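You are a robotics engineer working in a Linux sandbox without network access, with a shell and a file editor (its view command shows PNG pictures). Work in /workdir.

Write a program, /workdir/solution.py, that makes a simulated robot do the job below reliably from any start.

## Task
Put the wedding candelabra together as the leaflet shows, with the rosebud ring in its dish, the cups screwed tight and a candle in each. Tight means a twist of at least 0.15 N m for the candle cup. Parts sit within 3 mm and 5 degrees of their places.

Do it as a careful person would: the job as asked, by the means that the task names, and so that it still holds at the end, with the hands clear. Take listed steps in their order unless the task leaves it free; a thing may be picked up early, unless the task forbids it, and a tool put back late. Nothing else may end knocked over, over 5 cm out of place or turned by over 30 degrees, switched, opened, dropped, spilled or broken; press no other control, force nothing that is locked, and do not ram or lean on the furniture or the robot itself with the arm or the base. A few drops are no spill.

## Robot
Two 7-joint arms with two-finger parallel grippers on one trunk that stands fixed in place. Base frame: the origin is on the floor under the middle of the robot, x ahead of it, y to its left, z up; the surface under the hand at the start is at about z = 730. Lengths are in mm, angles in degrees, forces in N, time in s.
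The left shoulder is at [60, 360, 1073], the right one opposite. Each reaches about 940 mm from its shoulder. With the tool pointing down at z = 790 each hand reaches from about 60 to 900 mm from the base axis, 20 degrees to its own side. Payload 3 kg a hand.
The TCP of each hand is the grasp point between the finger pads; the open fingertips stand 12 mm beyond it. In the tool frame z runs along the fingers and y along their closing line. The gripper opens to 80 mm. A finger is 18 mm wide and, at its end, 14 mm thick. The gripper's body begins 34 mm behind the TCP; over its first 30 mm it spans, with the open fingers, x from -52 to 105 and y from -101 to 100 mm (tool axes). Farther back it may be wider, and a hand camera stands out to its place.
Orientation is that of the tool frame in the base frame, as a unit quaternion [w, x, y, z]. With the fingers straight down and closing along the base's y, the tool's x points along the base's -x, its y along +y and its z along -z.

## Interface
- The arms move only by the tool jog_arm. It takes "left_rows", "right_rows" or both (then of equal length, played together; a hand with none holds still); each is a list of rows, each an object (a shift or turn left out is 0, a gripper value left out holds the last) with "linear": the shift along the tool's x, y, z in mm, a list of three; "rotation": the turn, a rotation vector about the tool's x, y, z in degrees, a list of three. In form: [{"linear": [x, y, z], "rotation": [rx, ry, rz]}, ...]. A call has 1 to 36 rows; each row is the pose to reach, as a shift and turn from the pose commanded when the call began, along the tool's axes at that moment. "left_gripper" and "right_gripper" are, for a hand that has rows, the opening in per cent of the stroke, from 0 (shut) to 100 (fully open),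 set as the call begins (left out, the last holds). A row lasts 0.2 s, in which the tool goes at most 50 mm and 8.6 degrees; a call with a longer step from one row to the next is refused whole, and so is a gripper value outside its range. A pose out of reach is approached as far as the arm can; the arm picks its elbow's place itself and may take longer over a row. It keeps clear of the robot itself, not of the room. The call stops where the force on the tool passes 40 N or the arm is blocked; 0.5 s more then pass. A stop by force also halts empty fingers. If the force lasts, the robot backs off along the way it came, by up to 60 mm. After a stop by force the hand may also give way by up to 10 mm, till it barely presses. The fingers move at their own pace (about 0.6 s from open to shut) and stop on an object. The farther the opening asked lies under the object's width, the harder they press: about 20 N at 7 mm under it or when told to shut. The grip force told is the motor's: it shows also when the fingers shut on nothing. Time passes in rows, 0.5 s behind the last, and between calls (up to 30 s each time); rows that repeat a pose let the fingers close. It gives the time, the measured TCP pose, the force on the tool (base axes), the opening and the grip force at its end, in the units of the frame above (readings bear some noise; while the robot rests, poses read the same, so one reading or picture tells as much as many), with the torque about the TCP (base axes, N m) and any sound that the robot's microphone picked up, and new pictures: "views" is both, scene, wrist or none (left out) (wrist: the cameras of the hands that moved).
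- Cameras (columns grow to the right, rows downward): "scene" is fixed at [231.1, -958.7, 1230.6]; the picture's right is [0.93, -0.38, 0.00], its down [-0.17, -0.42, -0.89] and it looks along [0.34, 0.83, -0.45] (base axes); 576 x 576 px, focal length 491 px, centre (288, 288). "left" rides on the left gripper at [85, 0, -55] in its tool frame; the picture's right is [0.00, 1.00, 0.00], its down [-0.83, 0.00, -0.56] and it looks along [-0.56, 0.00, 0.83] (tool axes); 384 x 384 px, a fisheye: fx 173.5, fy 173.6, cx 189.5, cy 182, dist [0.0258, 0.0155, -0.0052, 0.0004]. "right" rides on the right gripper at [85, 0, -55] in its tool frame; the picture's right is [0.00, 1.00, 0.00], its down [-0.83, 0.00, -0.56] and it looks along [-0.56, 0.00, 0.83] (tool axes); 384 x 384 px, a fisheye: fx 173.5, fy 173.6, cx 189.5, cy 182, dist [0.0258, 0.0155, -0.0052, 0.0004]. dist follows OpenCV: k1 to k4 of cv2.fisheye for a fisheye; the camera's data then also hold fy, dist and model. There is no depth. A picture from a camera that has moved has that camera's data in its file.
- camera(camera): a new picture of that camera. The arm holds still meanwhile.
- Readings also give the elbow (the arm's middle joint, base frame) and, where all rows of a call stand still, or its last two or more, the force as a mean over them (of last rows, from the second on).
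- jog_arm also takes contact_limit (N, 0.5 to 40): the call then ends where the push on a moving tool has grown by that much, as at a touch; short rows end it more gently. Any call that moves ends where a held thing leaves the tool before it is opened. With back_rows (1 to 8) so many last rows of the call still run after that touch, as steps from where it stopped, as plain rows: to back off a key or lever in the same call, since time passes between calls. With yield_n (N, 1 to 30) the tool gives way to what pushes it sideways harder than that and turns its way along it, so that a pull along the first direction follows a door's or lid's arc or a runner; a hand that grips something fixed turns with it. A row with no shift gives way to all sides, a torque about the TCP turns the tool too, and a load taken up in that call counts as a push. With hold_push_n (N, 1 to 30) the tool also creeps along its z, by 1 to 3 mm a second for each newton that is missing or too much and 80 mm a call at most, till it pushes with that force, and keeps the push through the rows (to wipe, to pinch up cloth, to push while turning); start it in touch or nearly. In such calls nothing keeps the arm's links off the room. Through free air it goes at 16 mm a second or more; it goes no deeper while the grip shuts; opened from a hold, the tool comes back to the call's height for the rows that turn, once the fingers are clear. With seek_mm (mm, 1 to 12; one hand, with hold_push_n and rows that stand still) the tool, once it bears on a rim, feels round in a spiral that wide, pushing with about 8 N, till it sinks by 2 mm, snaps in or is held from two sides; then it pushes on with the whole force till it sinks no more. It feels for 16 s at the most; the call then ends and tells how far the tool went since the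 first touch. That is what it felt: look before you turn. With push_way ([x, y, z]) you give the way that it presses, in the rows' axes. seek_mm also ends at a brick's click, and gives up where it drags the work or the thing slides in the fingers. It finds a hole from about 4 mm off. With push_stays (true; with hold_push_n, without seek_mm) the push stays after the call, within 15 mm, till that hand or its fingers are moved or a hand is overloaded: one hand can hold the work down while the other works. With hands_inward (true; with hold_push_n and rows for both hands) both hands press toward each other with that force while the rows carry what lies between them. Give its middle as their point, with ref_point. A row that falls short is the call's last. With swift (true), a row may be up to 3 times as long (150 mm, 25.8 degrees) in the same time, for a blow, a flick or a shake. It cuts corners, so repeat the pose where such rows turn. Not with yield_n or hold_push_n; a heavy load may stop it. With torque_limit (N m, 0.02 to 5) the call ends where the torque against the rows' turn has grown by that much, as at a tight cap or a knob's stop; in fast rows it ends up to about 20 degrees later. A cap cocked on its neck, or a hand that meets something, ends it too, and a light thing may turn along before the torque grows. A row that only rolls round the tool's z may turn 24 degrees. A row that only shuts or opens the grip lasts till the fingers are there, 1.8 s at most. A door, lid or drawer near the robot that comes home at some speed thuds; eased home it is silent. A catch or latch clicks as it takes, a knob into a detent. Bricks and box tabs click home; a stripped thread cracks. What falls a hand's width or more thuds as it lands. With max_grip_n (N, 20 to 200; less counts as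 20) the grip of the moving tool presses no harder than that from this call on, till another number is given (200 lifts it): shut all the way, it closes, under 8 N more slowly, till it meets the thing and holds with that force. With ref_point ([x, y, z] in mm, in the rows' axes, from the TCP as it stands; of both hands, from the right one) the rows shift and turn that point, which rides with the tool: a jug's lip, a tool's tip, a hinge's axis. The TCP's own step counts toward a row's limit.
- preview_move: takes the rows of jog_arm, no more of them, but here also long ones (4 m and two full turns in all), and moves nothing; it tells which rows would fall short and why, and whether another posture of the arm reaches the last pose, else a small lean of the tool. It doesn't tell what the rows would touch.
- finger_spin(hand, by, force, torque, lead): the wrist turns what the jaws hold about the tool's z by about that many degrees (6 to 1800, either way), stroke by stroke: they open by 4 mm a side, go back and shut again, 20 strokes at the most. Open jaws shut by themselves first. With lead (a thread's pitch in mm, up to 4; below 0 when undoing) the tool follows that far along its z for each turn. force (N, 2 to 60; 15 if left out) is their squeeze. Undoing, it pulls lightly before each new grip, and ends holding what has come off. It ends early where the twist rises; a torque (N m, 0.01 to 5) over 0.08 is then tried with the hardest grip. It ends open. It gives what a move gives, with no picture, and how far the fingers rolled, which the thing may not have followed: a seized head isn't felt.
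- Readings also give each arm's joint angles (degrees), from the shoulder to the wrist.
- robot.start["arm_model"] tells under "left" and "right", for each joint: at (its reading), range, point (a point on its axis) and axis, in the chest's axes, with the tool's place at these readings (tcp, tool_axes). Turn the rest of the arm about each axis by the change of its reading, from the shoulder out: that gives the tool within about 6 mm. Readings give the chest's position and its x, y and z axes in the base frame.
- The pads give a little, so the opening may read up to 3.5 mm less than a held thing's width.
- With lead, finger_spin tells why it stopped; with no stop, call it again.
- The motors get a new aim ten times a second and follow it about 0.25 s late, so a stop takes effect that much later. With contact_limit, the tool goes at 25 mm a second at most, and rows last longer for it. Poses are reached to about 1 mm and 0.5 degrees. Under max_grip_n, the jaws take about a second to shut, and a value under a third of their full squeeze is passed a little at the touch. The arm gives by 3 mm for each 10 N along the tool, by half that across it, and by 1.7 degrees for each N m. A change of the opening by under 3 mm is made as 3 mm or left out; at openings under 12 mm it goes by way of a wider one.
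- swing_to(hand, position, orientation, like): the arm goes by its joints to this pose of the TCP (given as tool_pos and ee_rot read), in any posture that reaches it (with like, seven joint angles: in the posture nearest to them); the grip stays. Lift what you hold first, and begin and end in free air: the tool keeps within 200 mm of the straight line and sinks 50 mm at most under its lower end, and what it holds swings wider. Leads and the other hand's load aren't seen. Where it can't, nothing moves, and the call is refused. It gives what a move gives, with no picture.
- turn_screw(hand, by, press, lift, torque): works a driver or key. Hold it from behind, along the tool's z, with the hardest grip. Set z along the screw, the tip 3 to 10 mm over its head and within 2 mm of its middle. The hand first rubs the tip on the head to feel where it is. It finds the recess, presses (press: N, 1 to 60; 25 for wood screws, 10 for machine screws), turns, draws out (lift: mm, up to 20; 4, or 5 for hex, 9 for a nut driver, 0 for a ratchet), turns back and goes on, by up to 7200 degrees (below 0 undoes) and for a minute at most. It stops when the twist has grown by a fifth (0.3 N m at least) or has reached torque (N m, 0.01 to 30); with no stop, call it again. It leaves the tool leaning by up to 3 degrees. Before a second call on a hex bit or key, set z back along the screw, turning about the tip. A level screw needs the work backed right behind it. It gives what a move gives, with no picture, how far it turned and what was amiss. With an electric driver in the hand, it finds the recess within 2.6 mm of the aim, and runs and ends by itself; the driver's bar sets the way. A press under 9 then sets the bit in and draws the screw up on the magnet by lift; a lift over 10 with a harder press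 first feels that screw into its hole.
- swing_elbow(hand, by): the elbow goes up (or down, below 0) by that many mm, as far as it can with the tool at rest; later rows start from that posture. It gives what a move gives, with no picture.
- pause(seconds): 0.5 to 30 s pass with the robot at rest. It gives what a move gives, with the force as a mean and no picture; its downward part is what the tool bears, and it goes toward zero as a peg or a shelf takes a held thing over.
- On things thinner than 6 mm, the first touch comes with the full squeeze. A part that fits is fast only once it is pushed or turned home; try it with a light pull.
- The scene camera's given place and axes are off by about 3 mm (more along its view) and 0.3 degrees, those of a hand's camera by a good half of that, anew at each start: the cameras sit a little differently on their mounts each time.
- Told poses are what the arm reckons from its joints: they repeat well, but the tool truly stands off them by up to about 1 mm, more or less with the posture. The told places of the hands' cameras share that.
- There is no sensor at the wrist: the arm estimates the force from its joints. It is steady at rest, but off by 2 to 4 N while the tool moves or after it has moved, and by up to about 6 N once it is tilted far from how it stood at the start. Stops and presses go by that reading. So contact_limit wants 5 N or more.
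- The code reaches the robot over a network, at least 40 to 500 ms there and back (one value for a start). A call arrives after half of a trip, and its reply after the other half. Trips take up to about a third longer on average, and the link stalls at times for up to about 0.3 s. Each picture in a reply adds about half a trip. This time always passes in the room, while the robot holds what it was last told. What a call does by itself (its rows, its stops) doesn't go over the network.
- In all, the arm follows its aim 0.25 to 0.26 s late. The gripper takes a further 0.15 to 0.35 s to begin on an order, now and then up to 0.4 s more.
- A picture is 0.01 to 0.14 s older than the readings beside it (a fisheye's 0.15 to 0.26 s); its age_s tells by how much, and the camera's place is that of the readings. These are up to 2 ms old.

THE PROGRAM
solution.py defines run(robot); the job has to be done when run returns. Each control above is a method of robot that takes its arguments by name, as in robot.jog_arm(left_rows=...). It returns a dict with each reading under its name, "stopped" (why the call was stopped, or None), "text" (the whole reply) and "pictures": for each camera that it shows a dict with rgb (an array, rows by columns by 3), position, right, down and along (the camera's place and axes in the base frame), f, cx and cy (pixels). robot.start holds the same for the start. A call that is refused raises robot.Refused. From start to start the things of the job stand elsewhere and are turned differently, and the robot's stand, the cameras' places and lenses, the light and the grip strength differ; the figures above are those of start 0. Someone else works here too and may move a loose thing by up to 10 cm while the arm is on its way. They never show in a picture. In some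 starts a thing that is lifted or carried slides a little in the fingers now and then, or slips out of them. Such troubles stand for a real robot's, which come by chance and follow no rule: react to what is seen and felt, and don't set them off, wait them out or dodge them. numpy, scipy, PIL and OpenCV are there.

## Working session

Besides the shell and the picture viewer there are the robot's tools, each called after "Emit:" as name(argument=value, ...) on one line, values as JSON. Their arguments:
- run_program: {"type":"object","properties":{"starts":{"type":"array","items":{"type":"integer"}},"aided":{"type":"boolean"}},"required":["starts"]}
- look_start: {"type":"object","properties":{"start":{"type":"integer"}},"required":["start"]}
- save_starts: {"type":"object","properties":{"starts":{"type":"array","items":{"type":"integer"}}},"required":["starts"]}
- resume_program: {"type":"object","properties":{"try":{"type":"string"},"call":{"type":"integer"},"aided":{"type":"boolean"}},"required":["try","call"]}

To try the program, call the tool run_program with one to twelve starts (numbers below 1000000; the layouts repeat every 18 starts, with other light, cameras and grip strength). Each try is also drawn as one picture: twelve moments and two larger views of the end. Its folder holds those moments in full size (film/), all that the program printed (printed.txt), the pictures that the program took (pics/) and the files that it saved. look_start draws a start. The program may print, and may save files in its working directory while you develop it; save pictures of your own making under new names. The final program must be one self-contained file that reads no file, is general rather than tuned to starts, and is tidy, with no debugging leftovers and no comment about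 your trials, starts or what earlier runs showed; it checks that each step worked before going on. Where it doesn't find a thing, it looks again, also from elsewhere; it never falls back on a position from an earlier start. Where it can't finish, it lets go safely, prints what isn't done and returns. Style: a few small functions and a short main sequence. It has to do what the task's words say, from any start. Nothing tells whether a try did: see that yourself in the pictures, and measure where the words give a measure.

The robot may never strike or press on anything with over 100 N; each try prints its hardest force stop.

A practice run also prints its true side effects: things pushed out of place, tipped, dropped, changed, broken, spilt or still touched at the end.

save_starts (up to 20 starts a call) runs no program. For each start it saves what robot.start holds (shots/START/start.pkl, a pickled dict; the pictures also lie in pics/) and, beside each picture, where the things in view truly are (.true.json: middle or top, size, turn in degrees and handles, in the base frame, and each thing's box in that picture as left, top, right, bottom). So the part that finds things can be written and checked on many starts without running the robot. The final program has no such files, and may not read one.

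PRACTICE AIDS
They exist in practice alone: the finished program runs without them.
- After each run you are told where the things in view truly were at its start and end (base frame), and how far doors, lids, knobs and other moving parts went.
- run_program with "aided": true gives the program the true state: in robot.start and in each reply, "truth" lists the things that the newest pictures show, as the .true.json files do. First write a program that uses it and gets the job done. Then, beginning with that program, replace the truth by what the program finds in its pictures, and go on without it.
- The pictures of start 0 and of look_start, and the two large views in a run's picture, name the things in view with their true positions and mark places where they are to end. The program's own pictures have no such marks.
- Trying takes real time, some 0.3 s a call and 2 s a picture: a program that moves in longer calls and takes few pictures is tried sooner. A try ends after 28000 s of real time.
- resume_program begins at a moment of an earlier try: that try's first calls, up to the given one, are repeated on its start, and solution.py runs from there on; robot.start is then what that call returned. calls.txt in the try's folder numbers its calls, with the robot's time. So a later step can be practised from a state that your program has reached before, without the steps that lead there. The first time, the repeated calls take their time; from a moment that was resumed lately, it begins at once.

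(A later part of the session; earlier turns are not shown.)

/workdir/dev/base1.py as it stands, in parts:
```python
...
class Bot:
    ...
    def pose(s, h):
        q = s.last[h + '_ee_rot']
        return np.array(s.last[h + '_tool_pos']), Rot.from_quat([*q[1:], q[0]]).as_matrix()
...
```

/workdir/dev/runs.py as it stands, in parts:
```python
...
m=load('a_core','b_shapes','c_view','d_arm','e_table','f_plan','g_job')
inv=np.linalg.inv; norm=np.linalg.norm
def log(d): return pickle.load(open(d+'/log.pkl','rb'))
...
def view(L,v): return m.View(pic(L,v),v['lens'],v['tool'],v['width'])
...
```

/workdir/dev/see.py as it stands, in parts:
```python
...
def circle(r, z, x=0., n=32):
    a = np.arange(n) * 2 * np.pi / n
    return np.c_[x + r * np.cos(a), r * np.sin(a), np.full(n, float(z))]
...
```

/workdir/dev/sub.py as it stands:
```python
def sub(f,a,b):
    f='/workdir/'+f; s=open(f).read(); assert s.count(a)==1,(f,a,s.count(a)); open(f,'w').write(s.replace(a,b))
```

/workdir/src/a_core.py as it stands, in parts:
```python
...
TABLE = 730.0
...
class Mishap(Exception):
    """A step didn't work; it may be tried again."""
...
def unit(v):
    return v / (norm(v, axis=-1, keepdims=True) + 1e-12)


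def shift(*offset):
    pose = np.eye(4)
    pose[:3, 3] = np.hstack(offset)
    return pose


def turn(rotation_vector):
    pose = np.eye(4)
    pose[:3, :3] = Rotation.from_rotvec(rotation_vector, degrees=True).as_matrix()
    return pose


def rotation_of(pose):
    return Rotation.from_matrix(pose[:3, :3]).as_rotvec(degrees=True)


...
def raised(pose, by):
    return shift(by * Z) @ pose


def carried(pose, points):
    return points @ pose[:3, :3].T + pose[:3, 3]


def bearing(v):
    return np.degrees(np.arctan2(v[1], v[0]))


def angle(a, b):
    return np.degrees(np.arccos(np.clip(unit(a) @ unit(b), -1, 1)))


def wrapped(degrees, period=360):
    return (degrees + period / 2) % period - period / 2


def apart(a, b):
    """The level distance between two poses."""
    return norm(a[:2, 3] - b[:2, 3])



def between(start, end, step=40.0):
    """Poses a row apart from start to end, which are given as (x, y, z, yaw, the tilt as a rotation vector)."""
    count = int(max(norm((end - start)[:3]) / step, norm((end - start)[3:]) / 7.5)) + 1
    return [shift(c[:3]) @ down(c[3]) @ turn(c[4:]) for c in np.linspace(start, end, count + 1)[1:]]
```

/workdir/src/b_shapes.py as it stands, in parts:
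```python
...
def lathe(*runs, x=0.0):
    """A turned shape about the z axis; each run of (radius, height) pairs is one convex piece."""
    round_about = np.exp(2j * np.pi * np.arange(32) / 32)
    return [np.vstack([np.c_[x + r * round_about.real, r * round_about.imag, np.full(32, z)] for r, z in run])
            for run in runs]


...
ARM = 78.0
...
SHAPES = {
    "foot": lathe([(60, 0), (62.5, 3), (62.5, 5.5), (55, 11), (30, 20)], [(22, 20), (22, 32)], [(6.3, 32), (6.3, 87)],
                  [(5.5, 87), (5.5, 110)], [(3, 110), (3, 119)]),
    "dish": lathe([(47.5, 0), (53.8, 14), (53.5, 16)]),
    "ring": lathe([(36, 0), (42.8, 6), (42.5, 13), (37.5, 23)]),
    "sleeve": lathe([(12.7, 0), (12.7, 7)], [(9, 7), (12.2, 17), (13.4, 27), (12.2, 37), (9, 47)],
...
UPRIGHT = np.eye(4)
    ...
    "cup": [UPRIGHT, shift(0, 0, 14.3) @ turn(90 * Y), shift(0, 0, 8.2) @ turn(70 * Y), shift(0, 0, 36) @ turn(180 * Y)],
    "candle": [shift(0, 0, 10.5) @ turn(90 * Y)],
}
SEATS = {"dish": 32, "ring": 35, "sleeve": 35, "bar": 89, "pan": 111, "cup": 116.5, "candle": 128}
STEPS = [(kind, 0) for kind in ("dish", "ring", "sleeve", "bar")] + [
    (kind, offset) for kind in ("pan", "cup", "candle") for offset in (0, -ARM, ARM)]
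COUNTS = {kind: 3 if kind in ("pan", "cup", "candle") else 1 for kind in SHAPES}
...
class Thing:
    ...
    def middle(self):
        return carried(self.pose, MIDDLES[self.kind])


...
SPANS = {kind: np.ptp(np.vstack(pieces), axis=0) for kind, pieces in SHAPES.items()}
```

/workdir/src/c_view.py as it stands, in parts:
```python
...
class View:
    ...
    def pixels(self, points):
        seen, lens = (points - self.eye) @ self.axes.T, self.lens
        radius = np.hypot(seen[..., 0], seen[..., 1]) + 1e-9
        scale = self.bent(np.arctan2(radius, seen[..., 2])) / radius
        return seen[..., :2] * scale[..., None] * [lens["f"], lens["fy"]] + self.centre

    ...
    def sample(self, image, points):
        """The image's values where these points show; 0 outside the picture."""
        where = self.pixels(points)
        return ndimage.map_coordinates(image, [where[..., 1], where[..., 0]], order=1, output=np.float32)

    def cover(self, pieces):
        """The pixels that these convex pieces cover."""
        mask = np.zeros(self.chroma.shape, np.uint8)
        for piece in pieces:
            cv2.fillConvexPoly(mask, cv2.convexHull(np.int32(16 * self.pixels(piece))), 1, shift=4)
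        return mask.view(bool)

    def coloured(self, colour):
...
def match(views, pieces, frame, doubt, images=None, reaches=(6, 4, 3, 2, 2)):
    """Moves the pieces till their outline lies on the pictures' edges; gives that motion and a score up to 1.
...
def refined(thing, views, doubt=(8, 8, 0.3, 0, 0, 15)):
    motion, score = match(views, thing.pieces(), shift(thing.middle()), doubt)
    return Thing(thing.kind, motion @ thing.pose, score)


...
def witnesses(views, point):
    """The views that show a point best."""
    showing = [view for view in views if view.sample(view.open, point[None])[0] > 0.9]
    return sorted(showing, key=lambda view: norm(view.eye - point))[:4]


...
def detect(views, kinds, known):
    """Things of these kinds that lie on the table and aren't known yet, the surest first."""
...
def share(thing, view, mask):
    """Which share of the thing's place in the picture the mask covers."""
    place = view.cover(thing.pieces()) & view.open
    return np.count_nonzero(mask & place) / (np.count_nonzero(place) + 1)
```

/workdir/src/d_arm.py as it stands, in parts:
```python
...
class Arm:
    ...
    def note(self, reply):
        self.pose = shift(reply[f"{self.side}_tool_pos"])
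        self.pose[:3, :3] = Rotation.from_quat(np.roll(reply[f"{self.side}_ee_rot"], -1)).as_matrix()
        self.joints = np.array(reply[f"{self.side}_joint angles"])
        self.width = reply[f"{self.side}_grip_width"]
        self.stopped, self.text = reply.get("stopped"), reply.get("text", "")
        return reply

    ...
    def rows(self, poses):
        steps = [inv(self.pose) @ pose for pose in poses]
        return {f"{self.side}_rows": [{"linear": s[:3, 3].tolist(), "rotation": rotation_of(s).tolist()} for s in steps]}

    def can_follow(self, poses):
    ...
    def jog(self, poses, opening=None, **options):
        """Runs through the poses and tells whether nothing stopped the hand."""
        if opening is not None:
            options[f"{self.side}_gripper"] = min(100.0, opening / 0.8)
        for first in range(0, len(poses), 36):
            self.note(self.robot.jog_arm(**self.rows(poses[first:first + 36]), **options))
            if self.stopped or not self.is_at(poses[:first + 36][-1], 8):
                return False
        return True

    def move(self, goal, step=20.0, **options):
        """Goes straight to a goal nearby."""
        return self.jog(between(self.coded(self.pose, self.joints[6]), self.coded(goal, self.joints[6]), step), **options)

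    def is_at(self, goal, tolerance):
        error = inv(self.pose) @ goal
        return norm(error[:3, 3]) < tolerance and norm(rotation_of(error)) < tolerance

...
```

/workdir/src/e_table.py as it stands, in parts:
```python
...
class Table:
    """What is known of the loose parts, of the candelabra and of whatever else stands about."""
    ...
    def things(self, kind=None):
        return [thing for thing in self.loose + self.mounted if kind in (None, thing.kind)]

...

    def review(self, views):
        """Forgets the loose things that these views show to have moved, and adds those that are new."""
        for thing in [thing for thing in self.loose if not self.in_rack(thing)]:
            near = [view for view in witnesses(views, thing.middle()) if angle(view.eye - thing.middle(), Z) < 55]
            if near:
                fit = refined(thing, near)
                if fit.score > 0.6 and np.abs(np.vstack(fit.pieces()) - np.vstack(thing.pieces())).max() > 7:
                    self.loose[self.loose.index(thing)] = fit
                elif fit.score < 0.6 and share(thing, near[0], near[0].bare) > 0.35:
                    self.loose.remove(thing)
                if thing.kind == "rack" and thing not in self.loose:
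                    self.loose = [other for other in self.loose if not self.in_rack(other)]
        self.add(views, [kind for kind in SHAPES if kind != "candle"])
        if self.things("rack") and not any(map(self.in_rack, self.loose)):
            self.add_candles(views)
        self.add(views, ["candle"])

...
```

```bash
cd /workdir; ls; ls runs 2>/dev/null | tail -30; cat dev/runs.py dev/show.sh dev/sub.py dev/allfake.sh; ls dev tmp | head -120
```

```text
__pycache__
build.sh
dev
layouts.py
pics
runs
shots
solution.py
src
start0
tmp
017_start5
017_start6
017_start7
017_start8
017_start9
018_start0
018_start10
018_start11
018_start12
018_start13
018_start14
018_start15
018_start16
018_start17
019_start11
019_start12
019_start2
020_start11
021_start0
021_start1
021_start10
021_start11
021_start13
021_start3
021_start4
021_start5
021_start6
021_start7
021_start8
021_start9
from off import *
m=load('a_core','b_shapes','c_view','d_arm','e_table','f_plan','g_job')
inv=np.linalg.inv; norm=np.linalg.norm
def log(d): return pickle.load(open(d+'/log.pkl','rb'))
def pic(L,v):
    p=dict(L['calls'][v['call']][2]['pictures'][v['side']]); p['rgb']=cv2.imdecode(p['rgb'],1); return p
def view(L,v): return m.View(pic(L,v),v['lens'],v['tool'],v['width'])
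def tr(L,v): return L['calls'][v['call']][2].get('truth') or []
def mid(kind): return (55 if kind=='candle' else 59.5 if kind=='foot' else m.MIDDLES[kind][2])*m.Z
def true_of(L,v,kind,pose):
    c=m.carried(pose,mid(kind)); T=[u for u in tr(L,v) if u['name']==NAMES[kind]]
    if not T: return None,None
    u=min(T,key=lambda u:norm(c-u['centre'])); return u,np.array(u['centre'])-c
# show.sh run from to
awk -v a=$2 -v b=$3 '{n=substr($1,2)+0; if(n>=a&&n<=b)print}' /workdir/runs/$1/log.txt | sed 's/stopped in row [0-9]* ([a-z]* hand): //; s/the force on the tool changed.*/CONTACT/; s/the [a-z]* tool went since the first touch/went/; s/it sank and bears again.*/SANK/; s/; the commanded.*//; s/jog_arm //; s/contact_limit/c/; s/  */ /g' | cut -c1-${4:-170}
def sub(f,a,b):
    f='/workdir/'+f; s=open(f).read(); assert s.count(a)==1,(f,a,s.count(a)); open(f,'w').write(s.replace(a,b))
cd /workdir; (python3 dev/fake.py 0 1 2 3 4 5 6 7 8 > tmp/f0.txt 2>&1 & python3 dev/fake.py 9 10 11 12 13 14 15 16 17 > tmp/f1.txt 2>&1; wait); cat tmp/f0.txt tmp/f1.txt | grep -v "^The cand" | tr '\n' ' ' | cut -c1-2500
dev:
allfake.sh
base0.py
base1.py
cuplib.py
e1.py
e10.py
e11.py
e12.py
e13.py
e14.py
e2.py
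e3.py
e4.py
e5.py
e6.py
e7.py
e8.py
e9.py
fake.py
kin.py
log.py
moved.py
off.py
runs.py
s1.py
see.py
show.sh
sub.py
vis.py

tmp:
a.png
a1.py
a10.py
a11.py
a2.py
a3.py
a4.py
a5.py
a6.py
a7.py
a8.py
a9.py
b.png
ba.pkl
c.png
d0.pkl
d1.pkl
f0.txt
f1.txt
lay.png
m0.png
m1.png
m2.png
o0.txt
o1.txt
others0.npy
others1.npy
others10.npy
others11.npy
others12.npy
others13.npy
others14.npy
others15.npy
others16.npy
others17.npy
others2.npy
others3.npy
others4.npy
others5.npy
others6.npy
others7.npy
others8.npy
others9.npy
t.py
t10.py
t11.py
t12.py
t13.py
t2.py
t3.py
t4.py
t5.py
t6.py
t7.py
t8.py
t9.py
v.png
```

View /workdir/start0/pics/000_scene.png

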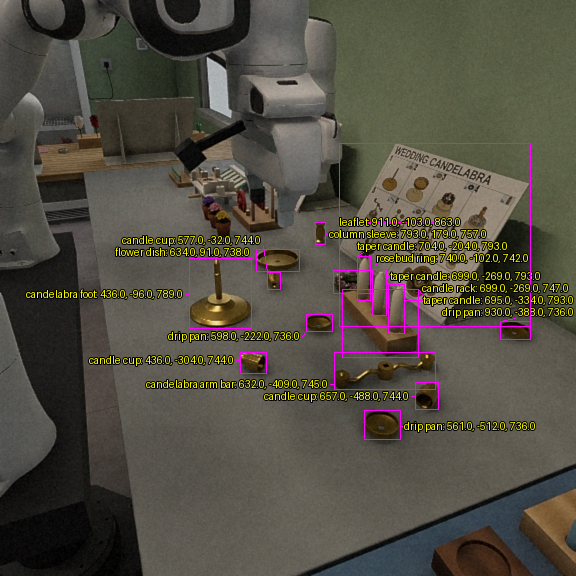

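```bash
cd /workdir; grep -l -i ring dev/e*.py; grep -h -B3 "LOWERED ring" runs/021_start*/log.txt runs/019*/log.txt | cut -c1-200 | sed 's/stopped in row [0-9]* ([a-z]* hand): //; s/the force on the tool changed.*/CONTACT/' | grep -v "held\|base" | head -70; cat tmp/a4.py; python3 tmp/a4.py 2>&1 | tail -20
```

```text
dev/e1.py
dev/e11.py
dev/e6.py
dev/e7.py
dev/e8.py
dev/e9.py
[258 350]     jog_arm right ['contact_limit'] [407.0, -107.4, 834.0] F [3.3, 3.4, -3.5] w 14.6 ['CONTACT
[260 353]     jog_arm right ['contact_limit'] [406.7, -107.1, 808.9] F [1.4, 1.7, 0.5] w 14.6 []
[261 354]   LOWERED ring True [-0.9  0.9  9.8]
--
[118 211]     jog_arm left ['contact_limit'] [411.3, 0.9, 807.5] F [-0.3, -0.8, -0.2] w 14.7 []
[119 213]   LOWERED ring True [-0.5 -0.6 10.4]
--
[119 182]     jog_arm left ['contact_limit'] [484.4, 273.1, 807.4] F [0.1, -1.1, -1.9] w 15.2 []
[120 183]   LOWERED ring True [-0.5 -0.4 10.3]
--
[123 223]     jog_arm left ['contact_limit'] [408.0, -105.0, 807.4] F [0.5, -0.9, 0.3] w 15.5 []
[124 225]   LOWERED ring True [ 0.4 -0.5  9.9]
--
[115 161]     jog_arm left ['contact_limit'] [454.2, 164.8, 806.8] F [-1.5, 0.3, 1.6] w 15.5 []
[116 162]   LOWERED ring True [-0.3 -0.3  9.9]
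--
[124 203]     jog_arm left ['contact_limit'] [470.0, -237.6, 808.3] F [0.0, -1.3, 3.1] w 14.6 []
[125 205]   LOWERED ring True [-0.6  0.3  9.8]
--
[118 178]     jog_arm left ['contact_limit'] [482.1, 285.1, 808.4] F [1.5, 2.7, -0.1] w 16.2 []
[119 179]   LOWERED ring True [-0.6 -0.   9.9]
--
[180 205]     jog_arm left ['contact_limit'] [438.3, 166.3, 808.0] F [-0.4, -2.9, 2.0] w 14.3 []
[181 206]   LOWERED ring True [-0.3  0.6 10.1]
--
[130 179]     jog_arm left ['contact_limit'] [406.9, -44.0, 843.7] F [3.5, -1.1, -0.3] w 14.7 ['CONTACT
[132 181]     jog_arm left ['contact_limit'] [406.9, -45.2, 833.8] F [1.5, -0.7, 2.5] w 14.7 ['CONTACT
[134 183]     jog_arm left ['contact_limit'] [407.0, -43.5, 834.9] F [0.4, -1.1, 1.7] w 14.7 ['CONTACT
[134 183]   LOWERED ring False [ 1.5  1.  36.9]
--
[167 229]     jog_arm left ['contact_limit'] [408.5, -43.9, 808.4] F [-0.2, 1.3, -1.0] w 15.0 []
[168 230]   LOWERED ring True [-0.1 -0.1 10. ]
--
[192 249]     jog_arm left ['contact_limit'] [438.4, -1.1, 807.9] F [-2.0, 2.6, 2.2] w 14.6 []
[193 251]   LOWERED ring True [ 1.1  0.1 10.8]
--
[120 158]     jog_arm left ['contact_limit'] [407.5, 108.1, 808.5] F [-1.9, 2.2, 3.6] w 16.3 []
[121 159]   LOWERED ring True [-0.6 -0.  10.8]
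--
[110 161]     jog_arm left ['contact_limit'] [613.6, 82.4, 820.2] F [-0.6, 1.8, 0.5] w 14.8 ['CONTACT
[112 163]     jog_arm left ['contact_limit'] [614.1, 83.0, 820.0] F [-0.1, 3.5, -3.4] w 15.1 ['CONTACT
[114 165]     jog_arm left ['contact_limit'] [612.6, 82.4, 809.6] F [2.1, 0.5, -1.5] w 15.1 []
[115 166]   LOWERED ring True [-1.1 -0.1 11.6]
--
[85 156]     jog_arm left ['contact_limit'] [408.8, 92.4, 807.9] F [4.0, -2.8, 2.0] w 14.6 []
[86 158]   LOWERED ring True [ 1.3  0.7 10.4]
--
[81 162]     jog_arm left ['contact_limit'] [409.1, 91.8, 810.2] F [2.2, -0.4, 0.3] w 15.2 []
[82 164]   LOWERED ring True [-1.1 -0.3 10.3]
import sys; sys.path.insert(0,'/workdir/dev')
from runs import *
for d in sorted(glob.glob('runs/021_start*'))+glob.glob('runs/019_start*2'):
    L=log(d); V=L['views']
    for i,v in enumerate(V):
        if v['held'] and v['held'][0]=='ring' and not V[i+1]['held']:
            g=lambda v,n:[np.array(u['centre'][:2]) for u in tr(L,v) if u['name']==NAMES[n]][0]
            R=v['tool'][:2,:2]; R=R/norm(R,axis=0); w=V[i+1]
            c=[c for c in L['calls'][v['call']:w['call']] if c[1].get(v['side']+'_gripper')==12.5]
            if not c: print(d,'no drop'); continue
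            r=c[0][2]; tp=np.array(r[v['side']+'_tool_pos'])
            ring=m.Thing('ring',[p for k,p in w['mounted'] if k=='ring'][0]); base=w['mounted'][0][1]
            W=view(L,w); mo,sc=m.match([W],ring.pieces(),ring.pose,(4,4,0,0,0,0))
            allp=[q for k,p in w['mounted'] if k!='ring' for q in m.Thing(k,p).pieces()]; mb,sb=m.match([W],allp,base,(4,4,0,0,0,0))
            print(d[5:],v['side'],'before',(g(v,'ring')-g(v,'foot'))@R,'after',(g(w,'ring')-g(w,'foot'))@R,'dish',(g(w,'dish')-g(w,'foot'))@R,'tool',((tp[:2]-g(w,'foot'))@R),tp[2],r[v['side']+'_grip_width'],v['width'],'seen',(mo-mb)[:2,3]@R,round(sc,2))
021_start0 right before [ 2.12 -2.13] after [ 0.71 -0.71] dish [-0.71  0.71] tool [1.06 1.48] 809.0 12.9 14.6 seen [-0.91  2.37] 0.25
021_start1 left before [0.97 0.25] after [ 1.22 -0.72] dish [-0.97 -0.25] tool [0.7  0.08] 808.0 13.1 14.7 seen [-0.32 -0.44] 0.01
021_start10 left before [ 0.86 -0.5 ] after [ 0.36 -1.37] dish [0. 0.] tool [ 0.96 -0.33] 808.7 13.0 15.2 seen [0.04 0.19] 0.0
021_start11 left before [0. 0.] after [0.03 2.  ] dish [0. 0.] tool [1.   0.09] 807.3 13.0 15.5 seen [ 1.87 -0.98] 0.19
021_start13 left before [0.   1.41] after [0.71 0.71] dish [-0.71  0.71] tool [0.42 0.99] 806.8 12.9 15.5 seen [-0.02 -0.01] 0.0
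021_start3 left before [-0.49  1.94] after [0.73 1.22] dish [0. 0.] tool [-1.17  0.53] 808.0 12.7 14.6 seen [ 0.39 -1.61] 0.27
021_start4 left before [ 1. -2.] after [2.   0.99] dish [ 1. -0.] tool [2.8  0.09] 808.5 12.9 15.9 seen [-3.9  -0.52] 0.24
021_start5 left before [ 0.86 -0.5 ] after [ 0.86 -0.5 ] dish [-0.5  -0.86] tool [ 1.65 -0.15] 808.2 12.7 14.3 seen [10.48 -5.05] 0.27
runs/021_start6 no drop
021_start6 left before [ 0.99 -1.  ] after [1.01 1.  ] dish [-1.  0.] tool [-1.4  -0.39] 808.3 13.0 15.0 seen [11.58  0.48] 0.32
021_start7 left before [-2.  0.] after [0. 0.] dish [0. 0.] tool [ 1.3 -0.6] 809.1 12.8 14.4 seen [-0.16 -0.2 ] 0.03
021_start8 left before [2.83 0.03] after [2.83 0.03] dish [-0.71  0.7 ] tool [2.4  0.45] 808.4 12.9 16.3 seen [-0.42  0.5 ] 0.02
021_start9 left before [-0.32  1.38] after [0. 0.] dish [0. 0.] tool [-0.58  0.01] 809.6 12.8 14.8 seen [3.01 0.32] 0.22
019_start2 left before [1.42 1.42] after [ 0.7 -0.7] dish [0. 0.] tool [ 0.63 -0.63] 810.0 12.9 15.2 seen [-0.21  0.03] 0.0
019_start12 left before [1.41 0.01] after [0.7  0.71] dish [-0.7  -0.71] tool [1.27 0.29] 808.6 12.9 14.6 seen [-0.4  -1.11] 0.06
```

```bash
cd /workdir; for f in $(grep -l -i "ring" dev/e*.py | tail -2); do echo "## $f"; cat $f | cut -c1-220 | head -70; done
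```

```text
## dev/e8.py
def run(robot):
    b = Bot(robot); h = 'right'
    F = np.array([379., 1, 730])
    b.move('left', [400, 400, 1000], down(0))
    G = np.array([740., -102, 730]); yaw = -90
    b.move(h, [650, -150, 950], down(yaw), grip=0)
    b.move(h, G + 80 * Z, down(yaw))
    b.move(h, G + 17 * Z, down(yaw), step=10); b.grip(h, 40)
    b.rel(h, [0, 0, 150], step=20); b.move(h, [480, -200, 900], down(0), step=20); b.move(h, [480, -200, 748], down(0), step=20); b.grip(h, 0); b.rel(h, [0, 0, 60])
    def trial(name, R, off, z, w0, w1, **kw):
        print('=====', name)
        D = np.array(b.tell('ring', cam=h)[0]['centre']); D[2] = 730
        b.move(h, D + off + 70 * Z, R, grip=w0, hold=2)
        b.fine(h, D + off + z * Z, R, n=1, step=10); b.show(h)
        b.grip(h, w1, n=1, **kw); b.show(h, 'gripped'); b.tell('ring', cam=h)
        b.rel(h, [0, 0, 40], step=10); b.show(h, 'lifted'); b.tell('ring', cam=h, tag=name)
        b.rel(h, [-60, 0, 0], step=20);  b.rel(h, [60, 0, 0], step=20); b.note(robot.pause(seconds=5)); b.show(h, 'moved'); b.tell('ring', cam=h)
        b.rel(h, [0, 0, -39], step=5); b.grip(h, w0, n=2); b.rel(h, [0, 0, 70])
    trial('pitched 7', down(0, 42), 0 * Z, 25 + 15 - 7, 0, 40)
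    trial('pitched 11', down(0, 42), 0 * Z, 25 + 15 - 11, 0, 40)
    trial('chord', down(0), 31 * dirv(0), 25 + 12 - 11, 80, 0)
## dev/e9.py
def run(robot):
    b = Bot(robot); h = 'right'
    F = np.array([379., 1, 730])
    D = np.array([456., -205, 730]); R = down(0, 42)
    b.move(h, D + 80 * Z, R, grip=0, hold=2)
    b.fine(h, D + 32.5 * Z, R, n=1, step=10); b.grip(h, 40); b.show(h, 'gripped')
    b.rel(h, [0, 0, 140], step=20); b.tell('ring', cam=h)
    b.fine(h, F + 165 * Z, R, step=20); b.show(h); b.tell('ring', 'foot', cam=h, tag='over')
    b.move(h, np.r_[b.cmd[h][0][:2], 807.5], step=5, contact_limit=8); b.show(h); b.tell('ring', cam=h, tag='on')
    b.grip(h, 10); b.show(h, 'to 10'); b.tell('ring', cam=h)
    b.grip(h, 20); b.show(h, 'to 20'); b.tell('ring', cam=h)
    b.rel(h, [0, 0, 100], step=20); b.tell('ring', 'foot', 'dish', cam=h, tag='ring in')
    b.move(h, [400, -400, 950], down(0))
    # sleeve
    h = 'left'; S = np.array([793., 179, 730]); R = down(0)
    b.move(h, [700, 200, 900], R, grip=45); b.move(h, S + 100 * Z, R)
    b.fine(h, S + 56 * Z, R, n=1, step=10); b.grip(h, 0); b.show(h, 'sleeve'); b.tell('sleeve', cam=h)
    b.rel(h, [-30, 0, 140], step=20); b.tell('sleeve', cam=h, tag='sleeve held')
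    b.fine(h, F + (56 + 125) * Z, R, step=30); b.show(h); b.tell('sleeve', 'foot', cam=h, tag='over')
    b.move(h, np.r_[b.cmd[h][0][:2], 730 + 56 + 28], step=5, contact_limit=8); b.show(h); b.tell('sleeve', 'foot', cam=h, tag='on')
    b.grip(h, 45); b.rel(h, [0, 0, 70], step=20); b.tell('sleeve', 'ring', 'foot', cam=h, tag='sleeve on')
    b.move(h, [400, 400, 950], down(0))
    # bar
    h = 'right'; B = np.array([632., -409, 730]); R = down(-4)
    b.move(h, B + 150 * Z, R, grip=45); b.move(h, B + 60 * Z, R); b.shot(h, 'bar above')
    b.fine(h, B + 17 * Z, R, n=1, step=10); b.grip(h, 0); b.show(h, 'bar'); b.tell('bar', cam=h)
    b.rel(h, [0, 0, 160], step=20); b.tell('bar', cam=h, tag='bar held')
    R = down(90)
    b.fine(h, F + (17 + 125) * Z, R, step=30); b.show(h); b.tell('bar', 'foot', cam=h, tag='over')
    b.move(h, np.r_[b.cmd[h][0][:2], 730 + 17 + 80], step=3, contact_limit=8); b.show(h); b.tell('bar', 'foot', cam=h, tag='on')
    b.grip(h, 45); b.rel(h, [0, 0, 70], step=20); b.tell('sleeve', 'bar', 'foot', cam=h, tag='bar on')
```

```bash
cd /workdir; cat dev/off.py | head -40; cat > tmp/r1.py <<'E'
import sys; sys.path.insert(0,'/workdir/dev')
from runs import *
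ims=[]
for d in ['runs/021_start1','runs/021_start8','runs/021_start11','runs/021_start10']:
    L=log(d); V=[v for v in L['views'] if v['tag']=='overlook' and not v['held'] and any(k=='ring' for k,p in v['mounted'])]
    for v in (V[0],V[-1]):
        W=view(L,v); c=W.pixels(m.carried(v['mounted'][0][1],45*m.Z)).astype(int)
        im=W.lens['rgb'][c[1]-60:c[1]+60,c[0]-60:c[0]+60]
        ims.append(cv2.resize(im,None,fx=2.6,fy=2.6,interpolation=cv2.INTER_CUBIC))
im=np.vstack([np.hstack(ims[0::2]),np.hstack(ims[1::2])])
cv2.imwrite('tmp/a.png',im[...,::-1])
E
python3 tmp/r1.py
```

```text
import sys, pickle, glob, json, time
sys.path.insert(0,'/workdir'); sys.path.insert(0,'/workdir/dev')
import numpy as np, cv2
from vis import save, grid
np.set_printoptions(precision=2,suppress=True,linewidth=200)
def load(*names):
    g={}
    src=''.join(open(f'/workdir/src/{n}.py').read() for n in names)
    import types; m=types.ModuleType('sol'); sys.modules['sol']=m; exec(compile(src,'sol','exec'),m.__dict__); return m
def shots(s): return pickle.load(open(glob.glob(f'/workdir/runs/01[78]_start{s}/shots.pkl')[0],'rb'))
def truth(S):
    d={}
    for x in S:
        for t in x['truth']: d[(t['name'],tuple(int(round(c/6)) for c in t['centre']))]=t
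    out=[]
    for t in d.values():
        if not any(u['name']==t['name'] and np.hypot(*(np.array(u['centre'])-t['centre'])[:2])<8 for u in out): out.append(t)
    return out
def views(m, s, cal=True):
    S=[x for x in shots(s) if x['tag']=='survey']; V=[]; E={}
    for side in ('left','right'):
        W=[m.View(x['pic'],np.zeros(3),x['pose'],x['width']) for x in S if x['side']==side]
        E[side]=m.lens_error(W) if cal else np.zeros(3)
        V+=[m.View(x['pic'],E[side],x['pose'],x['width']) for x in S if x['side']==side]
    return V,E,truth(S)
NAMES={'foot':'candelabra foot','dish':'flower dish','ring':'rosebud ring','sleeve':'column sleeve','bar':'candelabra arm bar','pan':'drip pan','cup':'candle cup','candle':'taper candle','rack':'candle rack'}
def draw(m,view,pieces,size=None,n=400,c=None):
    A=np.vstack(pieces); c=(A.max(0)+A.min(0))/2 if c is None else c; size=size or np.linalg.norm(np.ptp(A,axis=0))*1.15
    ez=m.unit(c-view.eye); ex=m.unit(np.cross(view.axes[1],ez)); ey=np.cross(ez,ex); d=np.linalg.norm(c-view.eye)
    u=(np.arange(n)+.5-n/2)*size/n; px=view.pixels(c+u[None,:,None]*ex+u[:,None,None]*ey).astype(np.float32)
    im=np.clip(cv2.remap(view.rgb.astype(np.float32),px[...,0],px[...,1],cv2.INTER_CUBIC)*150,0,255).astype(np.uint8)
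    for q in m.outline(view,pieces)[0][::2]:
        q=q-view.eye; q=q*d/(q@ez); cv2.circle(im,(int(n/2+q@ex*n/size),int(n/2+q@ey*n/size)),1,(0,0,255),-1)
    return im
```

View /workdir/tmp/a.png

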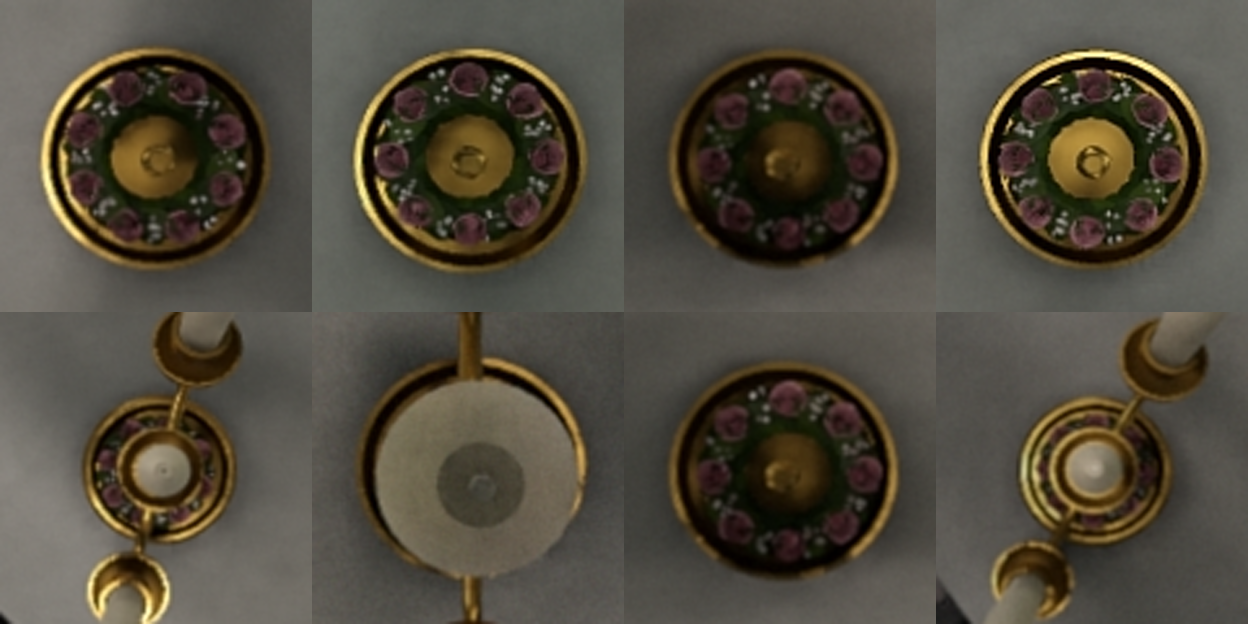

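```bash
cd /workdir; cp -r src tmp/src_021; PYTHONPATH=dev python3 - <<'E'
from sub import sub
# arm
sub('src/d_arm.py','''        steps = [inv(self.pose) @ pose for pose in poses]
        return {f"{self.side}_rows": [{"linear": s[:3, 3].tolist(), "rotation": rotation_of(s).tolist()} for s in steps]}
''','''        """The poses as rows from the present one; their turns run on past half a circle."""
        rows, spin = [], np.zeros(3)
        for step in inv(self.pose) @ poses:
            short = rotation_of(step)
            spin = min(short, short - 360 * unit(short), key=lambda way: norm(way - spin))
            rows.append({"linear": step[:3, 3].tolist(), "rotation": spin.tolist()})
        return {f"{self.side}_rows": rows}
''')
sub('src/d_arm.py','''        for first in range(0, len(poses), 36):
            self.note(self.robot.jog_arm(**self.rows(poses[first:first + 36]), **options))
            if self.stopped or not self.is_at(poses[:first + 36][-1], 8):
''','''        for first in range(0, len(poses), 22):
            batch = poses[first:first + 22]
            self.note(self.robot.jog_arm(**self.rows(batch + batch[-1:] * 2), **options))
            if self.stopped or not self.is_at(batch[-1], 8):
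''')
sub('src/d_arm.py','''"""Runs through the poses and tells whether nothing stopped the hand."""''','''"""Runs through the poses, settles at the last one and tells whether nothing stopped the hand."""''')
sub('src/d_arm.py','''    def is_at(self, goal, tolerance):''','''    def over(self, goal):
        return (self.pose - goal)[2, 3]

    def touch(self, goal, beyond=7.0):
        """Comes straight down on a goal till something bears the hand; gives how far over the goal that is."""
        self.move(raised(goal, self.over(goal)))
        self.move(raised(goal, -beyond), step=5, contact_limit=7)
        return self.over(goal)

    def seek(self, width):
        """Feels round for a hole under what the hand holds."""
        self.jog([self.pose] * 2, hold_push_n=8, seek_mm=width, push_way=(-self.pose[2, :3]).tolist())

    def rise(self, by):
        return self.move(raised(self.pose, by))

    def is_at(self, goal, tolerance):''')
sub('src/d_arm.py','''        self.stopped, self.text = reply.get("stopped"), reply.get("text", "")
''','''        self.stopped = reply.get("stopped")
''')
E
grep -h "seek_mm" runs/021_start*/log.txt | sed 's/.*w [0-9.]* //' | cut -c1-260 | sed 's/[-0-9.]\+/N/g' | sort | uniq -c; cat dev/fake.py | head -60
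```

```text
      2 (left hand): it sank and bears again, or is held from two sides; the commanded pose is now th']
     48 (right hand): it sank and bears again, or is held from two sides; the commanded pose is now t']
      2 ['the left tool went since the first touch: [N, N, N]']
     19 ['the right tool went since the first touch: [N, N, N]']
"""dry run: perfect arm, synthetic vision skipped; catches python errors and route failures"""
import sys; sys.path.insert(0,'/workdir/dev')
from off import *
m=load('a_core','b_shapes','c_view','d_arm','e_table','f_plan','g_job')
out={**pickle.load(open('/workdir/tmp/d0.pkl','rb')),**pickle.load(open('/workdir/tmp/d1.pkl','rb'))}
class V:
    def __init__(s,*a): s.open=np.ones((4,4),bool); s.lens=s.tool=s.opening=None
    def cover(s,p): return s.open
m.View=V; m.lens_error=lambda v:np.zeros(3); m.match=lambda *a,**k:(np.eye(4),1); m.Arm.look=lambda s:V(); m.Table.review=lambda *a:None; m.Table.shows=lambda *a:True
J=[]; N=[0]
def jog(s,poses,opening=None,**k):
    N[0]+=1; last=s.pose
    for p in poses:
        d=np.linalg.inv(last)@p; assert np.linalg.norm(d[:3,3])<50 and np.linalg.norm(m.rotation_of(d))<8.6,(d[:3,3],m.rotation_of(d)); last=p
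        c=s.coded(p,s.joints[6]); s.joints=s.joints.copy(); s.joints[6]=s.sign*(c[3]-m.bearing(p[:3,3]-s.pivots[0]))
    s.pose=poses[-1]; q=s.posture(s.pose,(3,)*7); name=sys._getframe(2).f_code.co_name; s.stopped=None
    if name=='lower' and 'contact_limit' in k: s.pose=m.raised(s.pose,5)
    if q is None: print('   unreachable',s.side,name,s.coded(s.pose,s.joints[6]))
    else:
        if abs(q[6]-s.joints[6])>150: print('   winding',name,q[6],s.joints[6])
        s.joints=q
    if opening is not None:
        s.width=opening; f=sys._getframe(2).f_locals
        if name=='take': s.width=np.mean(f['hold'].widths)
        if name=='feel_square' and opening==0: a=np.radians(m.bearing(s.pose[:3,1])-TH); s.width=9*(abs(np.cos(a))+abs(np.sin(a)))
    return True
m.Arm.jog=jog; m.Arm.can_follow=lambda *a:True; m.Arm.note0=m.Arm.note
m.Arm.note=lambda s,r: s.note0(r) if 'left_tool_pos' in r else (setattr(s,'stopped','twist'),r)[1]
m.Arm.swing=lambda s,g: setattr(s,'joints',s.posture(g))
oi=m.Mishap.__init__
def mi(e,*a):
    f=sys._getframe(1).f_locals
    if 'ends' in f: print(f['ends'],sys._getframe(3).f_code.co_name)
m.Mishap.__init__=mi
for s in map(int,sys.argv[1:]):
    TH=s*37%90
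    class R:
        start=pickle.load(open(f'/workdir/shots/{s}/start.pkl','rb'))
        finger_spin=lambda **k:{'fingers rolled':1000}
    def mo(t,v): t.loose=[m.Thing(k,p) for k,p,sc,_ in out[s]]; t.others=np.load('/workdir/tmp/others%d.npy'%s)
    m.Table.map_others=mo; t0=time.time(); N[0]=0; print('layout',s); m.run(R); print('   calls',N[0],'%.0fs'%(time.time()-t0),flush=True)
```

```bash
cd /workdir; PYTHONPATH=dev python3 - <<'E'
from sub import sub
sub('src/b_shapes.py','''STEPS = [''','''STUD = 119     # how high the three studs end
SLACK = {"dish": 25, "sleeve": 25, "bar": 18, "candle": 17}     # a part that stays higher over its seat is on a rim
STEPS = [''')
sub('src/b_shapes.py','''    "candle": [shift(0, 0, 10.5) @ turn(90 * Y)],''','''    "candle": [shift(0, 0, 10.5) @ turn(90 * Y), UPRIGHT],''')
sub('src/a_core.py','''    return norm(a[:2, 3] - b[:2, 3])


''','''    return norm(a[:2, 3] - b[:2, 3])


def circle(radius, height, count):
    angles = np.linspace(0, 2 * np.pi, count, endpoint=False)
    return np.c_[radius * np.cos(angles), radius * np.sin(angles), np.full(count, height)]


def level_shifts(reach, step):
    ticks = np.arange(-reach, reach + step / 2, step)
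    return np.array(list(itertools.product(ticks, ticks, [0])))

''')
sub('src/b_shapes.py','''    round_about = np.exp(2j * np.pi * np.arange(32) / 32)
    return [np.vstack([np.c_[x + r * round_about.real, r * round_about.imag, np.full(32, z)] for r, z in run])
            for run in runs]
''','''    return [np.vstack([circle(radius, height, 32) for radius, height in run]) + x * X for run in runs]
''')
s=open('src/e_table.py').read()
a=s.index('    def review(self, views):'); 
s=s[:a]+'''    def forget(self, thing):
        self.loose = [other for other in self.loose if other is not thing and self.bearer(other) is not thing]

    def bearer(self, thing):
        """What stands on the table for this thing: the rack for a candle in it, else the thing itself."""
        racked = thing.kind == "candle" and thing.pose[2, 2] > 0.9 and thing.pose[2, 3] > TABLE + 4
        return self.things("rack")[0] if racked else thing

    def review(self, views):
        """Forgets the loose things that these views show to have moved, and adds those that are new."""
        for thing in [thing for thing in self.loose if self.bearer(thing) is thing]:
            near = [view for view in witnesses(views, thing.middle()) if angle(view.eye - thing.middle(), Z) < 55]
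            if near:
                fit = refined(thing, near)
                if fit.score > 0.6 and gap(fit, thing) > 7:
                    self.forget(thing)
                    self.loose.append(fit)
                elif fit.score < 0.6 and share(thing, near[0], near[0].bare) > 0.35:
                    self.forget(thing)
        self.add(views, [kind for kind in SHAPES if kind != "candle"])
        for rack in self.things("rack"):
            self.review_rack(views, rack)
        self.add(views, ["candle"])

    def review_rack(self, views, rack):
        for hole in (-65, 0, 65):
            candle = Thing("candle", rack.pose @ shift(hole, 0, 8))
            known = [other for other in self.things("candle") if apart(other.pose, candle.pose) < 15]
            shares = [share(candle, view, view.coloured("wax")) for view in witnesses(views, candle.middle())]
            if shares and known and np.mean(shares) < 0.2:
                self.forget(known[0])
            elif shares and not known and np.mean(shares) > 0.4 and self.lacks("candle"):
                self.loose.append(candle)

    def lacks(self, kind):
        return len(self.things(kind)) < COUNTS[kind]

    def add(self, views, kinds):
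        for thing in detect(views, [kind for kind in kinds if self.lacks(kind)], self.things()):
            gaps = [norm(thing.middle() - other.middle()) / (SPANS[thing.kind][1] + SPANS[other.kind][1])
                    for other in self.things()]
            if self.lacks(thing.kind) and min(gaps, default=1) > 0.4:
                self.loose.append(thing)

    def follow_mounted(self, view):
        """Moves the candelabra to where this view shows it, and gives that motion."""
        base, pieces = self.mounted[0].pose, [piece for thing in self.mounted for piece in thing.pieces()]
        with_bar = any(thing.kind == "bar" for thing in self.mounted)
        for guess in (np.eye(4), search_stand(view, base, with_bar)):
            motion, score = match([view], [carried(guess, p) for p in pieces], guess @ base, (4, 4, 0, 0, 0, 3 * with_bar))
            if score > 0.4:
                for thing in self.mounted:
                    thing.pose = motion @ guess @ thing.pose
                return motion @ guess
        raise Mishap("the candelabra isn't where it was")

    def shows(self, view, part):
        """Whether a mounted part's own colour shows where no other part could account for it."""
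        return True
'''
open('src/e_table.py','w').write(s)
s=open('src/c_view.py').read()
s+='''

def gap(a, b):
    """How far two guesses at the same thing lie apart."""
    return np.abs(np.vstack(a.pieces()) - np.vstack(b.pieces())).max()


def search_stand(view, base, with_bar):
    """The rough motion that brings the foot's rim, and the ends of the bar, to where the view shows brass."""
    brass = cv2.GaussianBlur(np.float32(view.coloured("brass")), (0, 0), 1.5)
    spots = base[:3, 3] + level_shifts(120, 4)
    rim, beyond = (view.sample(brass, spots[:, None] + circle(radius, 6, 24)).mean(1) for radius in (57, 69))
    found = shift(spots[np.argmax(rim - beyond)] - base[:3, 3]) @ base
    ways = [found @ turn(yaw * Z) for yaw in (range(-90, 90, 3) if with_bar else [0])]
    arms = np.array([[side * x, 0, 100] for side in (-1, 1) for x in (62, ARM)])
    return max(ways, key=lambda way: view.sample(brass, carried(way, arms)).sum()) @ inv(base)
'''
open('src/c_view.py','w').write(s)
E
cat > tmp/s1.py <<'E'
import sys; sys.path.insert(0,'/workdir/dev')
from runs import *
rng=np.random.default_rng(0); bad=0;n=0;t0=time.time()
for d in sorted(glob.glob('runs/021_start*')):
    L=log(d); V=[v for v in L['views'] if v['tag']=='overlook']
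    for v in V[::3]:
        W=view(L,v)
        if v['held']: W.open&=~m.ndimage.binary_dilation(W.cover(m.Thing(v['held'][0],v['tool']@inv(v['held'][1])).pieces()),iterations=4)
        T=m.Table([],[m.Thing(k,p) for k,p in v['mounted']],None)
        try: T.follow_mounted(W)
        except m.Mishap: print('lost',d,v['call']); continue
        b=T.mounted[0].pose.copy(); a=rng.uniform(0,6.3); off=m.shift(b[:3,3])@m.shift(rng.uniform(10,100)*np.array([np.cos(a),np.sin(a),0]))@m.turn(rng.uniform(-30,30)*m.Z)@m.shift(-b[:3,3])
        for t in T.mounted: t.pose=off@t.pose
        n+=1
        try:
            T.follow_mounted(W); e=m.apart(T.mounted[0].pose,b); y=m.wrapped(m.bearing(T.mounted[0].pose[:3,0])-m.bearing(b[:3,0]))*(len(T.mounted)>4)
            if e>1 or abs(y)>1: print(d,v['call'],len(T.mounted),'err',e,y,norm((off@b-b)[:2,3])); bad+=1
        except m.Mishap: print('fail',d,v['call'],len(T.mounted),v['held'] and v['held'][0]); bad+=1
print(bad,n,time.time()-t0)
E
python3 tmp/s1.py
```

```text
runs/021_start10 387 10 err 0.1633972096293171 10.499784842329944 66.61973363857382
fail runs/021_start10 434 11 candle
fail runs/021_start13 506 12 candle
fail runs/021_start9 301 8 cup
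4 85 11.65266728401184
```

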